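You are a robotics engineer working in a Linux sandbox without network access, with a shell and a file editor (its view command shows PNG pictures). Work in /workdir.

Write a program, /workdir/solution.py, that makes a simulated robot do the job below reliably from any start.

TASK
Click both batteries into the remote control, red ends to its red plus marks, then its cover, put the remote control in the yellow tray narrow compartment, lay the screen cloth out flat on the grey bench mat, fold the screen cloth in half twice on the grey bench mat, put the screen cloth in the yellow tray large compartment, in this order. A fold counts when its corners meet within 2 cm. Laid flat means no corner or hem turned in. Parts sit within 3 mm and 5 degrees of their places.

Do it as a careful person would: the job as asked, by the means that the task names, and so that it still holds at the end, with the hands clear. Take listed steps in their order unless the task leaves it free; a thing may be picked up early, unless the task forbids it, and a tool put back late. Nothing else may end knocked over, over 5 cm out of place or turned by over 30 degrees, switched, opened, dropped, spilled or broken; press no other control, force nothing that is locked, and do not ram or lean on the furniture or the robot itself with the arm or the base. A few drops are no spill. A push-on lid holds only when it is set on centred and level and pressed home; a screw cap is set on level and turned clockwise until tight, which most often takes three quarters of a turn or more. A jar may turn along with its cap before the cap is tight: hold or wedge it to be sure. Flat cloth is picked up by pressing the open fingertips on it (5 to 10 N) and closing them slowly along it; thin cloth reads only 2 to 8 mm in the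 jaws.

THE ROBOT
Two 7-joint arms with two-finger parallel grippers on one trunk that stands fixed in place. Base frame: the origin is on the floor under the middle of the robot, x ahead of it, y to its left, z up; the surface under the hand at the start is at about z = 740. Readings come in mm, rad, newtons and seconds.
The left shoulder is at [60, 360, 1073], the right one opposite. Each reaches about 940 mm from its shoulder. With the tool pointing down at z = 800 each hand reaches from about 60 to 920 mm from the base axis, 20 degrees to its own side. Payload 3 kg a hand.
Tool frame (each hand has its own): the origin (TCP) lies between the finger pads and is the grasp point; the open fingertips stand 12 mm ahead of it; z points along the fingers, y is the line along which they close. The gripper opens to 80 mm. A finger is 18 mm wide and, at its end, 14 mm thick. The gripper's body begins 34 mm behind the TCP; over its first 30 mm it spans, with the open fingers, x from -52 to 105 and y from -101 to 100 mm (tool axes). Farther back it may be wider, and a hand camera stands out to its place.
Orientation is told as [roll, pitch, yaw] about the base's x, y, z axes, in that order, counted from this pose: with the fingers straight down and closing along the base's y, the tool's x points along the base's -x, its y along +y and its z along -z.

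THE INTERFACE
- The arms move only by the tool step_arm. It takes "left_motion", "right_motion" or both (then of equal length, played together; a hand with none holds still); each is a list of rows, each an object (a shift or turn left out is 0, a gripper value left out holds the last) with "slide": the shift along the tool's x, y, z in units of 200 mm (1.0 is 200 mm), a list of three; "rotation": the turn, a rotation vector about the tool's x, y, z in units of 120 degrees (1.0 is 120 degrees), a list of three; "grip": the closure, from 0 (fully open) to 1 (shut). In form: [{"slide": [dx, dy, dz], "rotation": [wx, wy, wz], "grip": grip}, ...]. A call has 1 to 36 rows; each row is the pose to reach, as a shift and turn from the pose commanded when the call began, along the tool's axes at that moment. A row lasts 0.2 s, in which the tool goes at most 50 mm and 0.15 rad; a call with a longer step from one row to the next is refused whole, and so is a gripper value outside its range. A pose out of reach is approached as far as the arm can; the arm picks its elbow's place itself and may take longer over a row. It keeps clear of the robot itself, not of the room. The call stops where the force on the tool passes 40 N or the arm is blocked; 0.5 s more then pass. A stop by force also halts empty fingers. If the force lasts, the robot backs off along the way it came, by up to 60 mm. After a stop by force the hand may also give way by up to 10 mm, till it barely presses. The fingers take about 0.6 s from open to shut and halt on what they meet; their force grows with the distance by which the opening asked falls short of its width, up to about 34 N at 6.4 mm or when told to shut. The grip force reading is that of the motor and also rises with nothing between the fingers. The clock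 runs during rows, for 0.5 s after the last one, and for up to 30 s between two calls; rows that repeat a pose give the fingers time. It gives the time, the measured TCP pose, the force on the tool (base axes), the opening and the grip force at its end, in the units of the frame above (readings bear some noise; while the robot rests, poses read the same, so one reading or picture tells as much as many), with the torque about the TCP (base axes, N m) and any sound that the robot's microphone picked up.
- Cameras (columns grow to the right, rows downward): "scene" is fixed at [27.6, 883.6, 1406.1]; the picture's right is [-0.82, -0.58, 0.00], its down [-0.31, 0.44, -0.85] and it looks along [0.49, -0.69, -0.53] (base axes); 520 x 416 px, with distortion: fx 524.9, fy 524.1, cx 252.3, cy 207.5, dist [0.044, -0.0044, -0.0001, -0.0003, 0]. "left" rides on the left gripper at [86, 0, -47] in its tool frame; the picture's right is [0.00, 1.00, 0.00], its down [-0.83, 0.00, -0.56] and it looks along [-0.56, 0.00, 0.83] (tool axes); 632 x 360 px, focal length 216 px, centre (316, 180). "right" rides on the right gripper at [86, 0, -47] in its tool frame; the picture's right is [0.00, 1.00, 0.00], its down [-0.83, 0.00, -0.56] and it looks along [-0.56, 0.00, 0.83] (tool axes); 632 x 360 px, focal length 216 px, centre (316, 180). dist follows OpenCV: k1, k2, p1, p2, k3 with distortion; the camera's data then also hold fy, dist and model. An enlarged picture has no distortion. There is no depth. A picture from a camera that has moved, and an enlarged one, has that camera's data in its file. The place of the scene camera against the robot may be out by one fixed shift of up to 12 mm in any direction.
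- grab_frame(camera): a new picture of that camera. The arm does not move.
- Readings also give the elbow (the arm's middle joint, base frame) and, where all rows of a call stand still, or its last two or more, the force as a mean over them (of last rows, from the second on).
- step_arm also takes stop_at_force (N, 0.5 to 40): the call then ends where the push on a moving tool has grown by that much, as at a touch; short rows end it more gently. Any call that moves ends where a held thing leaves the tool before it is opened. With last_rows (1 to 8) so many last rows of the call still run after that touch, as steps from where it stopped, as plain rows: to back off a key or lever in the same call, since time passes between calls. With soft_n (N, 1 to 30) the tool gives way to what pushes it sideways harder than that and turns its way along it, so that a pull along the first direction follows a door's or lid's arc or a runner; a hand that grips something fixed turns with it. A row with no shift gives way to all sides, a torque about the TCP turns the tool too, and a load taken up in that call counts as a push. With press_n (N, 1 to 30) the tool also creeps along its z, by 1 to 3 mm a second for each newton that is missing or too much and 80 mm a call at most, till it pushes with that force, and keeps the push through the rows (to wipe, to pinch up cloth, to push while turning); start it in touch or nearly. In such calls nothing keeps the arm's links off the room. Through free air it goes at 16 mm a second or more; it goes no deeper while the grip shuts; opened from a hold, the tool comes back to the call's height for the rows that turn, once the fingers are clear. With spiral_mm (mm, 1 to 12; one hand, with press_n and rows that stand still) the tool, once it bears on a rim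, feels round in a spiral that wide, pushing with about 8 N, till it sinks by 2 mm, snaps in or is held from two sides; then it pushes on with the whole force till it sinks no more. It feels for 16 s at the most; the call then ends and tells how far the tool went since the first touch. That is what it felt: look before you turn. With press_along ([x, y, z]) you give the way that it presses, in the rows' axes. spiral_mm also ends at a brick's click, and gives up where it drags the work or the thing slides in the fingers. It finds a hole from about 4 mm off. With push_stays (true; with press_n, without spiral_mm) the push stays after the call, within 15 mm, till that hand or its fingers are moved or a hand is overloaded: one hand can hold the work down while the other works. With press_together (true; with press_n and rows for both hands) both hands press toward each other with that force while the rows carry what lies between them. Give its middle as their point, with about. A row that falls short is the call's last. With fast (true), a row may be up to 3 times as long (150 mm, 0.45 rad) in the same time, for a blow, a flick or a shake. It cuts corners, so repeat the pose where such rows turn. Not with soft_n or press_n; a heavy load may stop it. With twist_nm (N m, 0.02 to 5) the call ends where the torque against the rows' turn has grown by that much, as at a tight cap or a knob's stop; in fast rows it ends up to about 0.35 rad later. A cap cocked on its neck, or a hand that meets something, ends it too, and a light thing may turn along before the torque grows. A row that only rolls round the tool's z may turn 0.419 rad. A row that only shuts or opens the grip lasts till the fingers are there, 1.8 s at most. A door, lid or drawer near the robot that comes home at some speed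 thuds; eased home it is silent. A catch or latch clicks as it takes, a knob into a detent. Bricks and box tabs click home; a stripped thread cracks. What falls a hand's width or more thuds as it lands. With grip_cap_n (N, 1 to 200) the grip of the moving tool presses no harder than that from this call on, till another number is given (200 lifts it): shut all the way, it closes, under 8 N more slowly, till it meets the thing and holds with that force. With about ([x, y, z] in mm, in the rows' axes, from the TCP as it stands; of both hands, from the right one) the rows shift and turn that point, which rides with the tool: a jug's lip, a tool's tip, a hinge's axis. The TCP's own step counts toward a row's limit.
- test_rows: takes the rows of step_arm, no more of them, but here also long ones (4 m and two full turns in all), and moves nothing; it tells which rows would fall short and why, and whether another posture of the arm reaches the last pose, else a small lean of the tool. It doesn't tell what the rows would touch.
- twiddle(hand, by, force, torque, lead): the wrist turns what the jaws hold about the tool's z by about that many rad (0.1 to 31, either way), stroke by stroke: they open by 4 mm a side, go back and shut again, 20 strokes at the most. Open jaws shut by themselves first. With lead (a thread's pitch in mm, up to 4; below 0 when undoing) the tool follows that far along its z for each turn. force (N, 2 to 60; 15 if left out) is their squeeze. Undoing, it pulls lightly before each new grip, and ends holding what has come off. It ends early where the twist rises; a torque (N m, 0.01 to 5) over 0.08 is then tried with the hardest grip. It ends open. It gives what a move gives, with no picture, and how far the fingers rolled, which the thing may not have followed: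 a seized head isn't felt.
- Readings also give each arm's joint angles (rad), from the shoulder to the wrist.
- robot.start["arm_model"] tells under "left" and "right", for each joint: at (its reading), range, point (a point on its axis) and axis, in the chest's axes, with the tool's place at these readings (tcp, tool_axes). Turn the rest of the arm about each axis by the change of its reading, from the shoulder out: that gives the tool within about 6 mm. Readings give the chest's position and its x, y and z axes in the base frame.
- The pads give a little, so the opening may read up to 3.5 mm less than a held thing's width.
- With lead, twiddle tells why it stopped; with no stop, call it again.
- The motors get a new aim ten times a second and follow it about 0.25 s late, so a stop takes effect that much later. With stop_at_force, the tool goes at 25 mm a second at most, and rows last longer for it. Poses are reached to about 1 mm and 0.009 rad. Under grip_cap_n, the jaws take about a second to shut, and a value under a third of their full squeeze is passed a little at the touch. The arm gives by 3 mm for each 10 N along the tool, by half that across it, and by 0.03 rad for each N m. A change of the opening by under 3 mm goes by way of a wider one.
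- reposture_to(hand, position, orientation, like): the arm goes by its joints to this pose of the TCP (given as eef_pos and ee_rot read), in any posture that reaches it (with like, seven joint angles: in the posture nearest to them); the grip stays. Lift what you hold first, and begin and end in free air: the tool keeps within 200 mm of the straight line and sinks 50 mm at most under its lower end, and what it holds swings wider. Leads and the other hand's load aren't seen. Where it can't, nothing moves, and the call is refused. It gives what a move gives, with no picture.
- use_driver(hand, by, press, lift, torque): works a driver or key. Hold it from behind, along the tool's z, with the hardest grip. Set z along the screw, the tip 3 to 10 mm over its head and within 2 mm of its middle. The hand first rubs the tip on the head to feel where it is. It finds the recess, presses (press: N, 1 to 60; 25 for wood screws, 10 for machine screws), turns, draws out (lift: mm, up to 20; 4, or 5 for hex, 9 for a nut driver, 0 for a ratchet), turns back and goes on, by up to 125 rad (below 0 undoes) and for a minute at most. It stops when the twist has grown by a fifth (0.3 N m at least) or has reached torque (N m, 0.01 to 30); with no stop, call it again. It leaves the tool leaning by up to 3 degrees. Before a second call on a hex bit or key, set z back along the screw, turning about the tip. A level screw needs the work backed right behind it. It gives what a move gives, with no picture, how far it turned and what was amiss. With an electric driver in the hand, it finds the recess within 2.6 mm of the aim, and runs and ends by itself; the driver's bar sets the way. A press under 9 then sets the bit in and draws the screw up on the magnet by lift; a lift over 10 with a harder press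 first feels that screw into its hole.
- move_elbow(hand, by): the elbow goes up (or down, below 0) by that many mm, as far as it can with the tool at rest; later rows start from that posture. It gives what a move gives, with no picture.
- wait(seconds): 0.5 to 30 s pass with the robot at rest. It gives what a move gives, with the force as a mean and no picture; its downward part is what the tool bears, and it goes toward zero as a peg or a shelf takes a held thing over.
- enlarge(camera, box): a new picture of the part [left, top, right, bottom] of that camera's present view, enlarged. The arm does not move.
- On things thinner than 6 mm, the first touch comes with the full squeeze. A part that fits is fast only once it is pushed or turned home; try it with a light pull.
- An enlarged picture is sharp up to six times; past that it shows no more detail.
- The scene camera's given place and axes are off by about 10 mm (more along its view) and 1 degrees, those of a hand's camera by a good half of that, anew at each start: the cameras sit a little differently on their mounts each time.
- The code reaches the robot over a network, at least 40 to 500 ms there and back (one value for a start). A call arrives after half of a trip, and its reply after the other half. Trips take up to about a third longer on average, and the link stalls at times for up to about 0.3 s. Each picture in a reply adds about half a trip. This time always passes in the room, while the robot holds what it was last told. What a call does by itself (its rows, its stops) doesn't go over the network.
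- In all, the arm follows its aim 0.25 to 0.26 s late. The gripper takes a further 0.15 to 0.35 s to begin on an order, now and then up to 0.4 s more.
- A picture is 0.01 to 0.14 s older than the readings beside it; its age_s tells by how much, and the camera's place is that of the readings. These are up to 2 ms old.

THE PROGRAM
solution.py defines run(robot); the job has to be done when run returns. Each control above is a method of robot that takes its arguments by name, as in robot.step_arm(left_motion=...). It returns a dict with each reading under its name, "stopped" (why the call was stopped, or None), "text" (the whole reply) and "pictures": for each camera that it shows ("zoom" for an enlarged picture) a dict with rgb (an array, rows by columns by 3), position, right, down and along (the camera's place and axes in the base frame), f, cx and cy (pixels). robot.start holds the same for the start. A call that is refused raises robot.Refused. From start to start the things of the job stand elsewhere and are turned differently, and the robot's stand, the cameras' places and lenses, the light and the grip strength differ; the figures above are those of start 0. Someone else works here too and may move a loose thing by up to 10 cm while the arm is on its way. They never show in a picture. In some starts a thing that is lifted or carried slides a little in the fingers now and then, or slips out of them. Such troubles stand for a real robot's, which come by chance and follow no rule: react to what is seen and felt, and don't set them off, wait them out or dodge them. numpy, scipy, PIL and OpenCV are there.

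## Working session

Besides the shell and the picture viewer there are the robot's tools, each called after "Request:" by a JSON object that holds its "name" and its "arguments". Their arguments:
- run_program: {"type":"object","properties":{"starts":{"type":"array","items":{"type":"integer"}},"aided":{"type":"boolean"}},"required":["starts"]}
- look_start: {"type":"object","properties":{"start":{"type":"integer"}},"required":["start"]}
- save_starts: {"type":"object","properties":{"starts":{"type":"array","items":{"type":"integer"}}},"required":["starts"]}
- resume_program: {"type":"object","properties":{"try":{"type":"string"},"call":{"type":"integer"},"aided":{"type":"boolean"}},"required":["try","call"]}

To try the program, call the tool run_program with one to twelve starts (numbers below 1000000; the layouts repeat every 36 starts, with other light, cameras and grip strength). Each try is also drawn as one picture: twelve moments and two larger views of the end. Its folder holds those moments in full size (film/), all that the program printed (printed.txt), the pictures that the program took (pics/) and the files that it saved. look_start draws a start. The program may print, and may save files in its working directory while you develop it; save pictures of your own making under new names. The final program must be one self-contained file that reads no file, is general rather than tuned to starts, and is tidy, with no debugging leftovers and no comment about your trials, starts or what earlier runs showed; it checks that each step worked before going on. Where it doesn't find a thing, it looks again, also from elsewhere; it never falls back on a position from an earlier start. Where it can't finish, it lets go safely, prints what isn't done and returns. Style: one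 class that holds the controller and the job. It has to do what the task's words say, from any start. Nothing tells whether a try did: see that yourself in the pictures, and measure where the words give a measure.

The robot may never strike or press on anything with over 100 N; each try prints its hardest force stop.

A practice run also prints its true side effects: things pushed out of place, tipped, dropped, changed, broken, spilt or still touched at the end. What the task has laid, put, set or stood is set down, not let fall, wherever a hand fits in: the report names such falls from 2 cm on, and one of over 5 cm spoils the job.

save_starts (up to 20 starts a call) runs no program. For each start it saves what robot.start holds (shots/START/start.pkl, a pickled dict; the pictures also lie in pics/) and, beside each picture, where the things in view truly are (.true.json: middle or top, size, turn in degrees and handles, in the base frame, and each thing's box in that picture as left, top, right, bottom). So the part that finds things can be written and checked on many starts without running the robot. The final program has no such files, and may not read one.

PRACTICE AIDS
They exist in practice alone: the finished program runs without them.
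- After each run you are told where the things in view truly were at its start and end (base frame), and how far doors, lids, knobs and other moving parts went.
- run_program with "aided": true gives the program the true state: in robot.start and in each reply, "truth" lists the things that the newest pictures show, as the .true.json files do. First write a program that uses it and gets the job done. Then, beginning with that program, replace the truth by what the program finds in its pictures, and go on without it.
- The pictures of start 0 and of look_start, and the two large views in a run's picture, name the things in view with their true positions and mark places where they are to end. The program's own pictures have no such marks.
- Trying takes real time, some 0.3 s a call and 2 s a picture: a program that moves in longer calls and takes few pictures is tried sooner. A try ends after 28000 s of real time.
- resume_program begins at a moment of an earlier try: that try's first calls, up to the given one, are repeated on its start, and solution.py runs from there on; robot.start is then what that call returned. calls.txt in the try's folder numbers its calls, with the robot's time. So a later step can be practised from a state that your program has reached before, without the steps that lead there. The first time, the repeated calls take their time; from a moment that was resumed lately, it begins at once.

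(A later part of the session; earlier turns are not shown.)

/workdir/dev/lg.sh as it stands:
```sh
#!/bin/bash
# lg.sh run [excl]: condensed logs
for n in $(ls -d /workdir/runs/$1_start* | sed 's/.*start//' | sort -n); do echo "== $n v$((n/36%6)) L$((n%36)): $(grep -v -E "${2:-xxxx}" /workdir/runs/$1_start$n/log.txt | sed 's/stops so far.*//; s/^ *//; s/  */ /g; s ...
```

```bash
cd /workdir; dev/lg.sh 059 "withdraw|make_room|restore_b|stretched|fit_b|fit_c|stow_r|lay_flat" 110
```

```text
== 1730 v0 L2: grasp r [461. -78.] 13.1|lower 0.2|press -0.1 snap|grasp r [497. -76.] 13.2|lower 0.4|press -0.3 snap|grasp r [ 485. -187.] 45.0|lower 0.2 snap|press 0.1|grasp l [ 400. -142.] 45.5|lower 1.2|see_board <[441, -140] 94> 0.20 room -37|push_board -86 105|see_board <[448, -247] 94> 0.23 room 17|is_flat False 0.409 0.44|is_flat False 0.891 0.94|is_flat True 0.964 1.0|#190 first_fold t339 r518|shut 2.6/13 2.6/26|! strip (5 9) (3 1) [321. 157.]|#211 second_fold t388 r673|bare_margin 10.5|shut 8.2/26 2.4/14|low (-141 -12) (-135 -8) (140 10) (137 10) [2.1, 2.4]|! quarter (-1 -9) (-4 -1) (3 2) (1 8) max 16 [164. 158.]|#237 square_up t444 r855|straddle 25 z752.3 F3.3|! squared (-1 -1) (-10 1) (6 -2) (5 2) max 16 [160. 155.]|#250 carry_cloth t470 r909|straddle 31 z752.4 F0.6|shut 5.5/26|! tray (-7 -9) (-8 1) (9 2) (6 5) max 20 [160. 141.]|stow_cloth [2. 8.] -9|see_board <[448, -247] 94> 0.21 room 17|push_board 94 107|see_board <[445, -209] 94> 0.21 room -2|push_board 94 69|see_board <[443, -164] 94> 0.21 room -24|push_board 94 25|see_board <[441, -141] 94> 0.21 room -36|The job is done.|
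== 1746 v0 L18: grasp r [576. -45.] 12.8|lower 5.0|press -0.1 snap|grasp l [610. -57.] 12.6|lower 0.8|press 0.0 snap|grasp r [ 555. -155.] 44.8|lower 12.0|jaws spiral z775.7 snap|press -0.3|grasp l [487. -87.] 45.5|lower 0.4|see_board <[535, -94] 70> 0.21 room -38|push_board -110 105|see_board <[496, -194] 69> 0.21 room 13|is_flat False 0.565 0.6|is_flat False 0.896 0.95|is_flat True 0.950 1.0|#197 first_fold t317 r527|shut 2.5/25 2.7/26|! strip (9 3) (11 3) [322. 156.]|#214 second_fold t347 r614|bare_margin 10.0|shut 7.2/28 2.4/25|low (-138 12) (-132 10) (140 -12) (130 -12) [1.7, 2.3]|! quarter (-11 0) (-4 1) (11 -6) (5 5) max 23 [169. 157.]|#236 square_up t383 r708|straddle 25 z754.5 F0.1|! squared (-11 1) (-4 -6) (10 -1) (5 6) max 22 [169. 152.]|#250 carry_cloth t412 r766|straddle 28 z754.2 F1.9|shut 5.3/26|! tray (-12 -4) (-7 2) (13 -2) (5 4) max 25 [166. 142.]|stow_cloth [-0. -7.] 0|see_board <[496, -194] 69> 0.24 room 14|HARD 272 {'right_motion': 15, 'stop_at_force': 20} stopped in row 15 (right hand): th|push_board 70 108|see_board <[530, -101] 70> 0.24 room -34|The job is done.|
== 1750 v0 L22: grasp r [547. -40.] 12.9|lower 5.6|press -0.7 snap|grasp r [536. -73.] 12.5|lower 0.4|press -0.6 snap|grasp r [437. -21.] 44.8|lower 10.5|jaws spiral z783.9|lower 0.3|grasp r [438. -23.] 44.9|lower 10.4|jaws spiral z773.1 snap|press -0.4|grasp l [518. 39.] 45.3|lower -1.9|see_board <[497, 2] -19> 0.23 room -22|push_board -109 85|see_board <[470, -78] -19> 0.21 room 13|is_flat False 0.337 0.36|is_flat True 0.957 1.0|#235 first_fold t470 r720|shut 2.6/28 2.5/28|! strip (8 5) (8 0) [318. 156.]|#252 second_fold t502 r801|bare_margin 10.5|NOTE 259 stopped in row 5 (left hand): the held thing left the tool; the commanded pose is now the measured on|shut 7.6/25 2.1/28|low (-143 -18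) (-132 -17) (141 18) (134 17) [1.8, 2.1]|! quarter (-6 -11) (-12 11) (9 -2) (9 2) max 25 [172. 162.]|#274 square_up t539 r906|straddle 24 z753.1 F-0.4|! squared (-8 -6) (-11 9) (10 -4) (9 1) max 25 [166. 158.]|#288 carry_cloth t563 r950|straddle 31 z752.1 F-0.1|shut 4.8/27|! tray (-5 -1) (-16 9) (12 -6) (10 -2) max 32 [167. 156.]|stow_cloth [-9. 5.] 0|see_board <[470, -77] -19> 0.24 room 13|push_board 71 84|see_board <[475, -63] -19> 0.17 room 8|push_board 71 69|see_board <[499, 2] -19> 0.23 room -23|The job is done.|
== 1761 v0 L33: grasp r [510. -51.] 28.1 FAILED|grasp r [510. -51.] 12.7|lower 1.0|press 0.5 snap|grasp l [541. -70.] 12.4|lower 0.9|press 0.2 snap|grasp r [ 465. -153.] 45.0|lower 11.5|jaws spiral z785.0|lower 0.3|grasp r [ 465. -151.] 45.1|lower 11.8|jaws spiral z785.3|lower 0.2|grasp r [ 464. -151.] 44.8|lower 12.1|jaws spiral z785.5|lower 0.6|grasp r [ 462. -151.] 44.7|lower 12.7|jaws spiral z785.5|lower 1.4|grasp r [ 459. -153.] 45.0|lower 12.0|jaws spiral z775.0 snap|press 0.6|grasp l [420. -73.] 45.5|lower 0.2|see_board <[460, -88] 57> 0.19 room -71|push_board -123 175|see_board <[366, -236] 58> 0.20 room 9|is_flat False 0.583 0.62|is_flat True 0.953 1.0|#268 first_fold t561 r1045|shut 2.4/27 2.2/27|! strip (12 6) (10 2) [322. 156.]|#287 second_fold t600 r1151|bare_margin 9.0|NOTE 294 stopped in row 4 (left hand): the held thing left the tool; the commanded pose is now the measured on|shut 6.5/28 2.2/28|low (-142 -2) (-133 -2) (141 3) (134 2) [2.0, 2.2]|! quarter (-8 -2) (-3 -1) (8 -5) (4 8) max 16 [171. 159.]|#309 square_up t642 r1252|straddle 23 z752.4 F2.2|HARD 315 {'left_motion': 9} stopped in row 9 (left hand): the|! squared (-6 0) (-13 -4) (10 0) (9 4) max 23 [154. 162.]|#322 carry_cloth t673 r1317|straddle 31 z752.4 F0.0|shut 4.9/30|! tray (-5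 -4) (-11 1) (9 -1) (7 4) max 21 [168. 152.]|stow_cloth [ 5. 11.] -14|see_board <[366, -237] 58> 0.24 room 9|push_board 57 175|see_board <[465, -91] 57> 0.24 room -69|The job is done.|
== 1764 v1 L0: grasp r [ 464. -190.] 12.9|lower -0.4|grasp l [ 530. -220.] 12.5|lower 7.2|press -0.4 snap|grasp l [ 432. -174.] 12.6|lower 0.4|press -0.7 snap|grasp l [ 399. -281.] 44.8|lower 9.7|jaws spiral z783.5|lower -0.6|grasp l [ 400. -277.] 44.9|lower 10.2|jaws spiral z783.9|lower -0.4|grasp l [ 397. -279.] 45.0|lower 0.0 snap|press -0.3|grasp l [ 349. -201.] 45.3|lower 0.2|see_board <[386, -219] -116> 0.22 room 12|is_flat False 0.400 0.43|is_flat True 0.956 1.0|#247 first_fold t511 r687|shut 2.5/26 2.5/23|! strip (7 6) (6 2) [318. 155.]|#264 second_fold t544 r783|bare_margin 12.0|NOTE 271 stopped in row 5 (left hand): the held thing left the tool; the commanded pose is now the measured on|shut 3.1/28 1.5/26|low (-148 -31) (-134 -28) (140 27) (142 31) [3.1, 1.5]|! quarter (3 -7) (-5 5) (-1 0) (2 3) max 14 [160. 164.]|#286 square_up t582 r894|straddle 26 z752.4 F2.5|HARD 292 {'left_motion': 9} stopped in row 2 (left hand): the|! squared (3 -2) (-4 7) (-1 -3) (3 -2) max 12 [161. 157.]|#299 carry_cloth t603 r930|straddle 31 z752.5 F2.2|shut 6.1/28|NOTE 314 left hand out of reach, approached as far as the arm can: row 3 (row 3: the arm would meet the robot'|! tray (4 -2) (-7 4) (-2 -1) (5 -2) max 14 [159. 154.]|stow_cloth [ 7. -0.] -2|The job is done.|
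== 1768 v1 L4: grasp r [455. -69.] 13.0|lower 0.4|press -0.3 snap|grasp r [ 461. -105.] 12.8|lower 2.1|press -0.4 snap|grasp r [567. -70.] 45.1|lower 18.7|jaws spiral z784.5|jaws spiral z784.0|lower 1.0|grasp r [563. -71.] 45.0|lower 19.7|jaws spiral z786.6|jaws spiral z786.4|lower 1.7|grasp r [560. -73.] 45.2|lower 10.8|jaws spiral z784.4|lower -0.1|grasp r [557. -75.] 44.9|lower 19.2|jaws spiral z786.1|jaws spiral z785.5|lower 1.7|grasp r [553. -76.] 44.8|lower 11.4|jaws spiral z774.2 snap|press -0.3|grasp l [ 514. -154.] 45.7|lower 1.0|see_board <[525, -117] 9> 0.15 room -17|push_board -81 65|see_board <[534, -182] 9> 0.13 room 15|is_flat False 0.400 0.43|is_flat True 0.940 0.99|#255 first_fold t510 r790|shut 2.7/17 2.8/14|! strip (7 7) (5 -1) [319. 155.]|#276 second_fold t563 r947|bare_margin 9.0|NOTE 281 left hand out of reach, approached as far as the arm can: row 3 (row 3: the arm would meet the other |NOTE 281 left hand out of reach, approached as far as the arm can: row 3 (row 3: the arm would meet the other |NOTE 283 stopped in row 5 (left hand): the held thing left the tool; the commanded pose is now the measured on|shut 2.2/20 1.5/34|NOTE 287 stopped in row 2 (left hand): the arm was blocked (arm near the other arm); the commanded pose is now|NOTE 287 stopped in row 2 (left hand): the arm was blocked (arm near the other arm); the commanded pose is now|low (-140 -22) (-124 -18) (134 18) (130 20) [2.2, 1.5]|! quarter (-12 -26) (-9 -28) (11 19) (9 36) max 66 [172. 160.]|#300 square_up t607 r1077|straddle 10 z753.7 F2.7|! squared (-12 -29) (-7 -20) (12 20) (8 29) max 61 [173. 160.]|#313 carry_cloth t630 r1124|straddle 13 z752.2 F2.5|shut 2.7/33|NOTE 328 left hand out of reach, approached as far as the arm can: row 5 (row 5: joint 4, 7 at its end (1 is a|NOTE 330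 left hand out of reach, approached as far as the arm can: row 1 (row 1: joint 4 at its end (1 is at t|! tray (23 -35) (27 -42) (-21 33) (-29 43) max 101 [217. 137.]|stow_cloth [ 12. -82.] 11|NOTE 332 left hand out of reach, approached as far as the arm can: row 1 (row 1: joint 4 at its end (1 is at t|see_board <[534, -182] 9> 0.15 room 15|NOTE 336 left hand out of reach, approached as far as the arm can: row 1 (row 1: joint 4 at its end (1 is at t|push_board 99 65|NOTE 341 left hand out of reach, approached as far as the arm can: row 1 (row 1: joint 4 at its end (1 is at t|see_board <[529, -124] 9> 0.13 room -13|The job is done.|NOTE 345 left hand out of reach, approached as far as the arm can: row 1 (row 1: joint 4 at its end (1 is at t|
== 1787 v1 L23: grasp r [ 528. -161.] 12.8|lower 0.7|press 0.0 snap|grasp r [ 491. -157.] 12.8|lower 1.0|press 0.2 snap|grasp r [ 497. -268.] 44.8|lower 9.9|jaws spiral z772.9 snap|press 0.6|grasp l [ 423. -208.] 45.5|lower -1.5|see_board <[463, -213] -97> 0.20 room -8|push_board -97 45|see_board <[458, -259] -95> 0.18 room 14|is_flat False 0.469 0.5|is_flat True 0.933 0.98|#169 first_fold t332 r509|HARD 173 {'left_motion': 4, 'right_motion': 4, 'press_n': 10, 'grip_cap_n': 30} stopped in row 4 (right hand):|NOTE 174 stopped in row 5 (right hand): the held thing left the tool; the commanded pose is now the measured o|HARD 175 {'left_motion': 6, 'right_motion': 6, 'press_n': 10} stopped in row 3 (right hand): the|shut 2.5/27 2.1/27|! strip (8 7) (7 2) [319. 156.]|#186 second_fold t368 r603|bare_margin 7.0|NOTE 193 stopped in row 4 (left hand): the held thing left the tool; the commanded pose is now the measured on|shut 6.9/25 1.3/26|low (-133 19) (-134 21) (139 -20) (129 -21) [2.1, 1.3]|! quarter (-5 13) (3 -5) (4 -2) (-1 -6) max 20 [165.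 151.]|#208 square_up t410 r793|straddle 23 z752.3 F4.1|HARD 214 {'left_motion': 9} stopped in row 1 (left hand): the|! squared (-4 9) (2 -3) (3 0) (-2 -5) max 15 [164. 149.]|#222 carry_cloth t436 r831|straddle 27 z752.2 F1.1|shut 6.6/24|! tray (-6 7) (1 -5) (4 -1) (1 -2) max 14 [157. 146.]|stow_cloth [9. 1.] -9|see_board <[458, -259] -95> 0.21 room 15|push_board 83 46|see_board <[465, -214] -97> 0.17 room -7|The job is done.|
== 1795 v1 L31: grasp r [ 360. -424.] 13.1|lower 0.8|press -0.7 snap|NOTE 63 right hand out of reach, approached as far as the arm can: row 1 (row 1: the arm would meet the robot'|NOTE 65 right hand out of reach, approached as far as the arm can: row 3 (row 3: the arm would meet the robot'|NOTE 66 left hand out of reach, approached as far as the arm can: row 18 (row 18: the arm would meet the other|NOTE 66 left hand out of reach, approached as far as the arm can: row 18 (row 18: the arm would meet the other|NOTE 67 stopped in row 2 (left hand): the force on the tool changed by as much as was asked (hand on the other|grasp l [ 329. -405.] 27.8 FAILED|NOTE 71 right hand out of reach, approached as far as the arm can: row 1 (row 1: the arm would meet the robot'|NOTE 73 right hand out of reach, approached as far as the arm can: row 2 (row 2: the arm would meet the robot'|NOTE 75 right hand out of reach, approached as far as the arm can: row 1 (row 1: the arm would meet the robot'|NOTE 76 left hand out of reach, approached as far as the arm can: row 18 (row 18: the arm would meet the other|NOTE 76 left hand out of reach, approached as far as the arm can: row 18 (row 18: the arm would meet the other|NOTE 77 stopped in row 2 (left hand): the force on the tool changed by as much as was asked (hand on the other|grasp l [ 330. -405.] 27.8 FAILED|NOTE 81 right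 hand out of reach, approached as far as the arm can: row 1 (row 1: the arm would meet the robot'|NOTE 83 right hand out of reach, approached as far as the arm can: row 1 (row 1: the arm would meet the robot'|NOTE 85 right hand out of reach, approached as far as the arm can: row 1 (row 1: the arm would meet the robot'|NOTE 86 left hand out of reach, approached as far as the arm can: row 18 (row 18: the arm would meet the other|NOTE 86 left hand out of reach, approached as far as the arm can: row 18 (row 18: the arm would meet the other|NOTE 87 stopped in row 2 (left hand): the force on the tool changed by as much as was asked (hand on the other|grasp l [ 330. -404.] 27.8 FAILED|NOTE 91 right hand out of reach, approached as far as the arm can: row 1 (row 1: the arm would meet the robot'|NOTE 93 right hand out of reach, approached as far as the arm can: row 1 (row 1: the arm would meet the robot'|NOTE 95 right hand out of reach, approached as far as the arm can: row 1 (row 1: the arm would meet the robot'|NOTE 96 left hand out of reach, approached as far as the arm can: row 18 (row 18: the arm would meet the other|NOTE 96 left hand out of reach, approached as far as the arm can: row 18 (row 18: the arm would meet the other|NOTE 97 stopped in row 2 (left hand): the force on the tool changed by as much as was asked (hand on the other|grasp l [ 330. -404.] 27.8 FAILED|NOTE 101 right hand out of reach, approached as far as the arm can: row 1 (row 1: the arm would meet the robot|NOTE 103 right hand out of reach, approached as far as the arm can: row 1 (row 1: the arm would meet the robot|NOTE 105 right hand out of reach, approached as far as the arm can: row 1 (row 1: the arm would meet the robot|HARD 106 {'left_motion': 18} stopped in row 18 (right hand): th|NOTE 106 left hand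 out of reach, approached as far as the arm can: row 18 (row 18: the arm would meet the othe|NOTE 106 left hand out of reach, approached as far as the arm can: row 18 (row 18: the arm would meet the othe|NOTE 107 stopped in row 2 (left hand): the force on the tool changed by as much as was asked (hand on the othe|grasp l [ 330. -404.] 27.8 FAILED|NOTE 111 right hand out of reach, approached as far as the arm can: row 1 (row 1: the arm would meet the robot|NOTE 113 right hand out of reach, approached as far as the arm can: row 1 (row 1: the arm would meet the robot|NOTE 115 right hand out of reach, approached as far as the arm can: row 1 (row 1: the arm would meet the robot|NOTE 116 left hand out of reach, approached as far as the arm can: row 18 (row 18: the arm would meet the othe|NOTE 116 left hand out of reach, approached as far as the arm can: row 18 (row 18: the arm would meet the othe|NOTE 117 stopped in row 2 (left hand): the force on the tool changed by as much as was asked (hand on the othe|grasp l [ 330. -404.] 27.8 FAILED|NOTE 121 right hand out of reach, approached as far as the arm can: row 1 (row 1: the arm would meet the robot|NOTE 123 right hand out of reach, approached as far as the arm can: row 1 (row 1: the arm would meet the robot|NOTE 125 right hand out of reach, approached as far as the arm can: row 1 (row 1: the arm would meet the robot|HARD 126 {'left_motion': 18} stopped in row 18 (left hand): the|NOTE 126 left hand out of reach, approached as far as the arm can: row 18 (row 18: the arm would meet the othe|NOTE 126 left hand out of reach, approached as far as the arm can: row 18 (row 18: the arm would meet the othe|NOTE 127 stopped in row 2 (left hand): the force on the tool changed by as much as was asked (hand on the othe|grasp l [ 330. -404.]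 27.8 FAILED|NOTE 131 right hand out of reach, approached as far as the arm can: row 1 (row 1: the arm would meet the robot|NOTE 133 right hand out of reach, approached as far as the arm can: row 1 (row 1: the arm would meet the robot|NOTE 135 right hand out of reach, approached as far as the arm can: row 1 (row 1: the arm would meet the robot|HARD 136 {'left_motion': 18} stopped in row 18 (left hand): the|NOTE 136 left hand out of reach, approached as far as the arm can: row 18 (row 18: the arm would meet the othe|NOTE 136 left hand out of reach, approached as far as the arm can: row 18 (row 18: the arm would meet the othe|NOTE 137 stopped in row 2 (left hand): the force on the tool changed by as much as was asked (hand on the othe|grasp l [ 330. -404.] 27.8 FAILED|NOTE 141 right hand out of reach, approached as far as the arm can: row 1 (row 1: the arm would meet the robot|NOTE 143 right hand out of reach, approached as far as the arm can: row 1 (row 1: the arm would meet the robot|NOTE 145 right hand out of reach, approached as far as the arm can: row 1 (row 1: the arm would meet the robot|HARD 146 {'left_motion': 18} stopped in row 18 (right hand): th|NOTE 146 left hand out of reach, approached as far as the arm can: row 18 (row 18: the arm would meet the othe|NOTE 146 left hand out of reach, approached as far as the arm can: row 18 (row 18: the arm would meet the othe|NOTE 147 stopped in row 1 (left hand): the force on the tool changed by as much as was asked (hand on the othe|grasp l [ 330. -404.] 27.8 FAILED|NOTE 151 right hand out of reach, approached as far as the arm can: row 1 (row 1: the arm would meet the robot|NOTE 153 right hand out of reach, approached as far as the arm can: row 1 (row 1: the arm would meet the robot|NOTE 155 right hand out of reach, approached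 as far as the arm can: row 1 (row 1: the arm would meet the robot|HARD 156 {'left_motion': 18} stopped in row 18 (left hand): the|NOTE 156 left hand out of reach, approached as far as the arm can: row 18 (row 18: the arm would meet the othe|NOTE 156 left hand out of reach, approached as far as the arm can: row 18 (row 18: the arm would meet the othe|NOTE 157 stopped in row 2 (left hand): the force on the tool changed by as much as was asked (hand on the othe|grasp l [ 330. -404.] 27.8 FAILED|NOTE 161 right hand out of reach, approached as far as the arm can: row 1 (row 1: the arm would meet the robot|NOTE 163 right hand out of reach, approached as far as the arm can: row 1 (row 1: the arm would meet the robot|NOTE 165 right hand out of reach, approached as far as the arm can: row 1 (row 1: the arm would meet the robot|HARD 166 {'left_motion': 18} stopped in row 18 (left hand): the|NOTE 166 left hand out of reach, approached as far as the arm can: row 18 (row 18: the arm would meet the othe|NOTE 166 left hand out of reach, approached as far as the arm can: row 18 (row 18: the arm would meet the othe|NOTE 167 stopped in row 2 (left hand): the force on the tool changed by as much as was asked (hand on the othe|grasp l [ 330. -404.] 27.8 FAILED|NOTE 171 right hand out of reach, approached as far as the arm can: row 1 (row 1: the arm would meet the robot|NOTE 173 right hand out of reach, approached as far as the arm can: row 1 (row 1: the arm would meet the robot|NOTE 175 right hand out of reach, approached as far as the arm can: row 1 (row 1: the arm would meet the robot|NOTE 176 left hand out of reach, approached as far as the arm can: row 18 (row 18: the arm would meet the othe|NOTE 176 left hand out of reach, approached as far as the arm can: row 18 (row 18: the arm would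 meet the othe|NOTE 177 stopped in row 2 (left hand): the force on the tool changed by as much as was asked (hand on the othe|grasp l [ 330. -404.] 27.8 FAILED|NOTE 181 right hand out of reach, approached as far as the arm can: row 1 (row 1: the arm would meet the robot|NOTE 183 right hand out of reach, approached as far as the arm can: row 1 (row 1: the arm would meet the robot|NOTE 185 right hand out of reach, approached as far as the arm can: row 1 (row 1: the arm would meet the robot|NOTE 187 right hand out of reach, approached as far as the arm can: row 1 (row 1: the arm would meet the robot|NOTE 189 right hand out of reach, approached as far as the arm can: row 1 (row 1: the arm would meet the robot|NOTE 191 right hand out of reach, approached as far as the arm can: row 1 (row 1: the arm would meet the robot|NOTE 193 right hand out of reach, approached as far as the arm can: row 1 (row 1: the arm would meet the robot|NOTE 195 right hand out of reach, approached as far as the arm can: row 1 (row 1: the arm would meet the robot|Stopped: the battery is not to be found. Not done: clicking in the batteries; clicking on the cover; putting t|NOTE 197 right hand out of reach, approached as far as the arm can: row 1 (row 1: the arm would meet the robot|
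< truncated lines 10-12 >
...rm can: row 6 (row 6: the arm would meet the robot|HARD 153 {'left_motion': 18} stopped in row 16 (right hand): th|NOTE 153 left hand out of reach, approached as far as the arm can: row 15 (row 15: the arm would meet the othe|NOTE 153 left hand out of reach, approached as far as the arm can: row 15 (row 15: the arm would meet the othe|grasp l [ 346. -268.] 28.2 FAILED|NOTE 160 right hand out of reach, approached as far as the arm can: row 2 (row 2: joint 4, 5 at its end (1 is |NOTE 162 right hand out of reach, approached as far as the arm can: row 5 (row 5: the arm would meet the robot|HARD 163 {'left_motion': 18} stopped in row 16 (right hand): th|NOTE 163 left hand out of reach, approached as far as the arm can: row 15 (row 15: the arm would meet the othe|NOTE 163 left hand out of reach, approached as far as the arm can: row 15 (row 15: the arm would meet the othe|NOTE 164 stopped in row 2 (left hand): the force on the tool changed by as much as was asked (hand on the othe|grasp l [ 346. -268.] 28.2 FAILED|NOTE 170 right hand out of reach, approached as far as the arm can: row 2 (row 2: joint 4, 5 at its end (1 is |NOTE 172 right hand out of reach, approached as far as the arm can: row 13 (row 13: joint 5, 6 at its end (1 i|NOTE 173 left hand out of reach, approached as far as the arm can: row 16 (row 16: the arm would meet the othe|NOTE 173 left hand out of reach, approached as far as the arm can: row 16 (row 16: the arm would meet the othe|NOTE 174 left hand out of reach, approached as far as the arm can: row 1 (row 1: the arm would meet the other |NOTE 174 left hand out of reach, approached as far as the arm can: row 1 (row 1: the arm would meet the other |NOTE 176 left hand out of reach, approached as far as the arm can: row 1 (row 1: the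 arm would meet the other |NOTE 176 left hand out of reach, approached as far as the arm can: row 1 (row 1: the arm would meet the other |grasp l [ 346. -268.] 28.2 FAILED|NOTE 177 left hand out of reach, approached as far as the arm can: row 1 (row 1: the arm would meet the other |NOTE 177 left hand out of reach, approached as far as the arm can: row 1 (row 1: the arm would meet the other |NOTE 183 right hand out of reach, approached as far as the arm can: row 13 (row 13: joint 5, 6 at its end (1 i|NOTE 184 left hand out of reach, approached as far as the arm can: row 16 (row 16: the arm would meet the othe|NOTE 184 left hand out of reach, approached as far as the arm can: row 16 (row 16: the arm would meet the othe|NOTE 185 left hand out of reach, approached as far as the arm can: row 1 (row 1: the arm would meet the other |NOTE 185 left hand out of reach, approached as far as the arm can: row 1 (row 1: the arm would meet the other |NOTE 187 left hand out of reach, approached as far as the arm can: row 1 (row 1: the arm would meet the other |NOTE 187 left hand out of reach, approached as far as the arm can: row 1 (row 1: the arm would meet the other |grasp l [ 346. -268.] 28.2 FAILED|NOTE 188 left hand out of reach, approached as far as the arm can: row 1 (row 1: the arm would meet the other |NOTE 188 left hand out of reach, approached as far as the arm can: row 1 (row 1: the arm would meet the other |NOTE 194 right hand out of reach, approached as far as the arm can: row 5 (row 5: the arm would meet the robot|HARD 195 {'left_motion': 18} stopped in row 16 (right hand): th|NOTE 195 left hand out of reach, approached as far as the arm can: row 15 (row 15: the arm would meet the othe|NOTE 195 left hand out of reach, approached as far as the arm can: row 15 (row 15: the arm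 would meet the othe|grasp l [ 346. -268.] 28.2 FAILED|Stopped: the batteries do not click in. Not done: clicking in the batteries; clicking on the cover; putting th|NOTE 199 right hand out of reach, approached as far as the arm can: row 1 (row 1: the arm would meet the robot|
== 1827 v2 L27: grasp l [ 327. -278.] 12.6|NOTE 54 left hand out of reach, approached as far as the arm can: row 7 (row 7: the arm would meet the other a|NOTE 54 left hand out of reach, approached as far as the arm can: row 7 (row 7: the arm would meet the other a|carry FAILED 12.6 ['left hand out of reach, approached as far as the arm can: row 7 (row 7: the arm would meet|lower -1.1|grasp l [ 327. -279.] 12.4|NOTE 72 left hand out of reach, approached as far as the arm can: row 7 (row 7: the arm would meet the other a|NOTE 72 left hand out of reach, approached as far as the arm can: row 7 (row 7: the arm would meet the other a|carry FAILED 12.4 ['left hand out of reach, approached as far as the arm can: row 7 (row 7: the arm would meet|lower -0.4|grasp l [ 330. -278.] 13.0|NOTE 90 left hand out of reach, approached as far as the arm can: row 7 (row 7: the arm would meet the other a|NOTE 90 left hand out of reach, approached as far as the arm can: row 7 (row 7: the arm would meet the other a|carry FAILED 13.0 ['left hand out of reach, approached as far as the arm can: row 7 (row 7: the arm would meet|lower -2.2|grasp l [ 331. -279.] 12.7|NOTE 108 left hand out of reach, approached as far as the arm can: row 7 (row 7: the arm would meet the other |NOTE 108 left hand out of reach, approached as far as the arm can: row 7 (row 7: the arm would meet the other |carry FAILED 12.7 ['left hand out of reach, approached as far as the arm can: row 7 (row 7: the arm would meet|lower 0.5|grasp l [ 332. -279.] 13.0|NOTE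 126 left hand out of reach, approached as far as the arm can: row 7 (row 7: the arm would meet the other |NOTE 126 left hand out of reach, approached as far as the arm can: row 7 (row 7: the arm would meet the other |carry FAILED 12.7 ['left hand out of reach, approached as far as the arm can: row 7 (row 7: the arm would meet|lower 2.4|grasp l [ 332. -279.] 13.1|NOTE 144 left hand out of reach, approached as far as the arm can: row 7 (row 7: the arm would meet the other |NOTE 144 left hand out of reach, approached as far as the arm can: row 7 (row 7: the arm would meet the other |carry FAILED 13.1 ['left hand out of reach, approached as far as the arm can: row 7 (row 7: the arm would meet|lower -0.5|grasp l [ 334. -279.] 12.6|NOTE 162 left hand out of reach, approached as far as the arm can: row 7 (row 7: the arm would meet the other |NOTE 162 left hand out of reach, approached as far as the arm can: row 7 (row 7: the arm would meet the other |carry FAILED 12.6 ['left hand out of reach, approached as far as the arm can: row 7 (row 7: the arm would meet|lower -0.3|grasp l [ 335. -280.] 12.7|NOTE 180 left hand out of reach, approached as far as the arm can: row 7 (row 7: the arm would meet the other |NOTE 180 left hand out of reach, approached as far as the arm can: row 7 (row 7: the arm would meet the other |carry FAILED 12.7 ['left hand out of reach, approached as far as the arm can: row 7 (row 7: the arm would meet|lower 1.1|grasp l [ 334. -279.] 12.3|NOTE 198 left hand out of reach, approached as far as the arm can: row 7 (row 7: the arm would meet the other |NOTE 198 left hand out of reach, approached as far as the arm can: row 7 (row 7: the arm would meet the other |carry FAILED 12.3 ['left hand out of reach, approached as far as the arm can: row 7 (row 7: the arm would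 meet|lower 1.1|grasp l [ 333. -278.] 12.8|NOTE 216 left hand out of reach, approached as far as the arm can: row 7 (row 7: the arm would meet the other |NOTE 216 left hand out of reach, approached as far as the arm can: row 7 (row 7: the arm would meet the other |carry FAILED 12.8 ['left hand out of reach, approached as far as the arm can: row 7 (row 7: the arm would meet|lower -0.4|grasp l [ 334. -278.] 12.8|NOTE 234 left hand out of reach, approached as far as the arm can: row 7 (row 7: the arm would meet the other |NOTE 234 left hand out of reach, approached as far as the arm can: row 7 (row 7: the arm would meet the other |carry FAILED 12.8 ['left hand out of reach, approached as far as the arm can: row 7 (row 7: the arm would meet|lower -0.3|grasp l [ 336. -279.] 12.8|NOTE 252 left hand out of reach, approached as far as the arm can: row 7 (row 7: the arm would meet the other |NOTE 252 left hand out of reach, approached as far as the arm can: row 7 (row 7: the arm would meet the other |carry FAILED 12.8 ['left hand out of reach, approached as far as the arm can: row 7 (row 7: the arm would meet|lower 0.4|grasp l [ 336. -279.] 12.7|NOTE 270 left hand out of reach, approached as far as the arm can: row 7 (row 7: the arm would meet the other |NOTE 270 left hand out of reach, approached as far as the arm can: row 7 (row 7: the arm would meet the other |carry FAILED 12.7 ['left hand out of reach, approached as far as the arm can: row 7 (row 7: the arm would meet|lower -0.2|grasp l [ 334. -278.] 12.7|NOTE 288 left hand out of reach, approached as far as the arm can: row 7 (row 7: the arm would meet the other |NOTE 288 left hand out of reach, approached as far as the arm can: row 7 (row 7: the arm would meet the other |carry FAILED 12.7 ['left hand out of reach, approached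 as far as the arm can: row 7 (row 7: the arm would meet|lower 0.0|grasp l [ 337. -280.] 12.9|NOTE 306 left hand out of reach, approached as far as the arm can: row 7 (row 7: the arm would meet the other |NOTE 306 left hand out of reach, approached as far as the arm can: row 7 (row 7: the arm would meet the other |carry FAILED 12.9 ['left hand out of reach, approached as far as the arm can: row 7 (row 7: the arm would meet|lower 0.6|grasp l [ 337. -279.] 12.8|NOTE 324 left hand out of reach, approached as far as the arm can: row 7 (row 7: the arm would meet the other |NOTE 324 left hand out of reach, approached as far as the arm can: row 7 (row 7: the arm would meet the other |carry FAILED 12.8 ['left hand out of reach, approached as far as the arm can: row 7 (row 7: the arm would meet|lower 0.4|Stopped: the batteries do not click in. Not done: clicking in the batteries; clicking on the cover; putting th|
```

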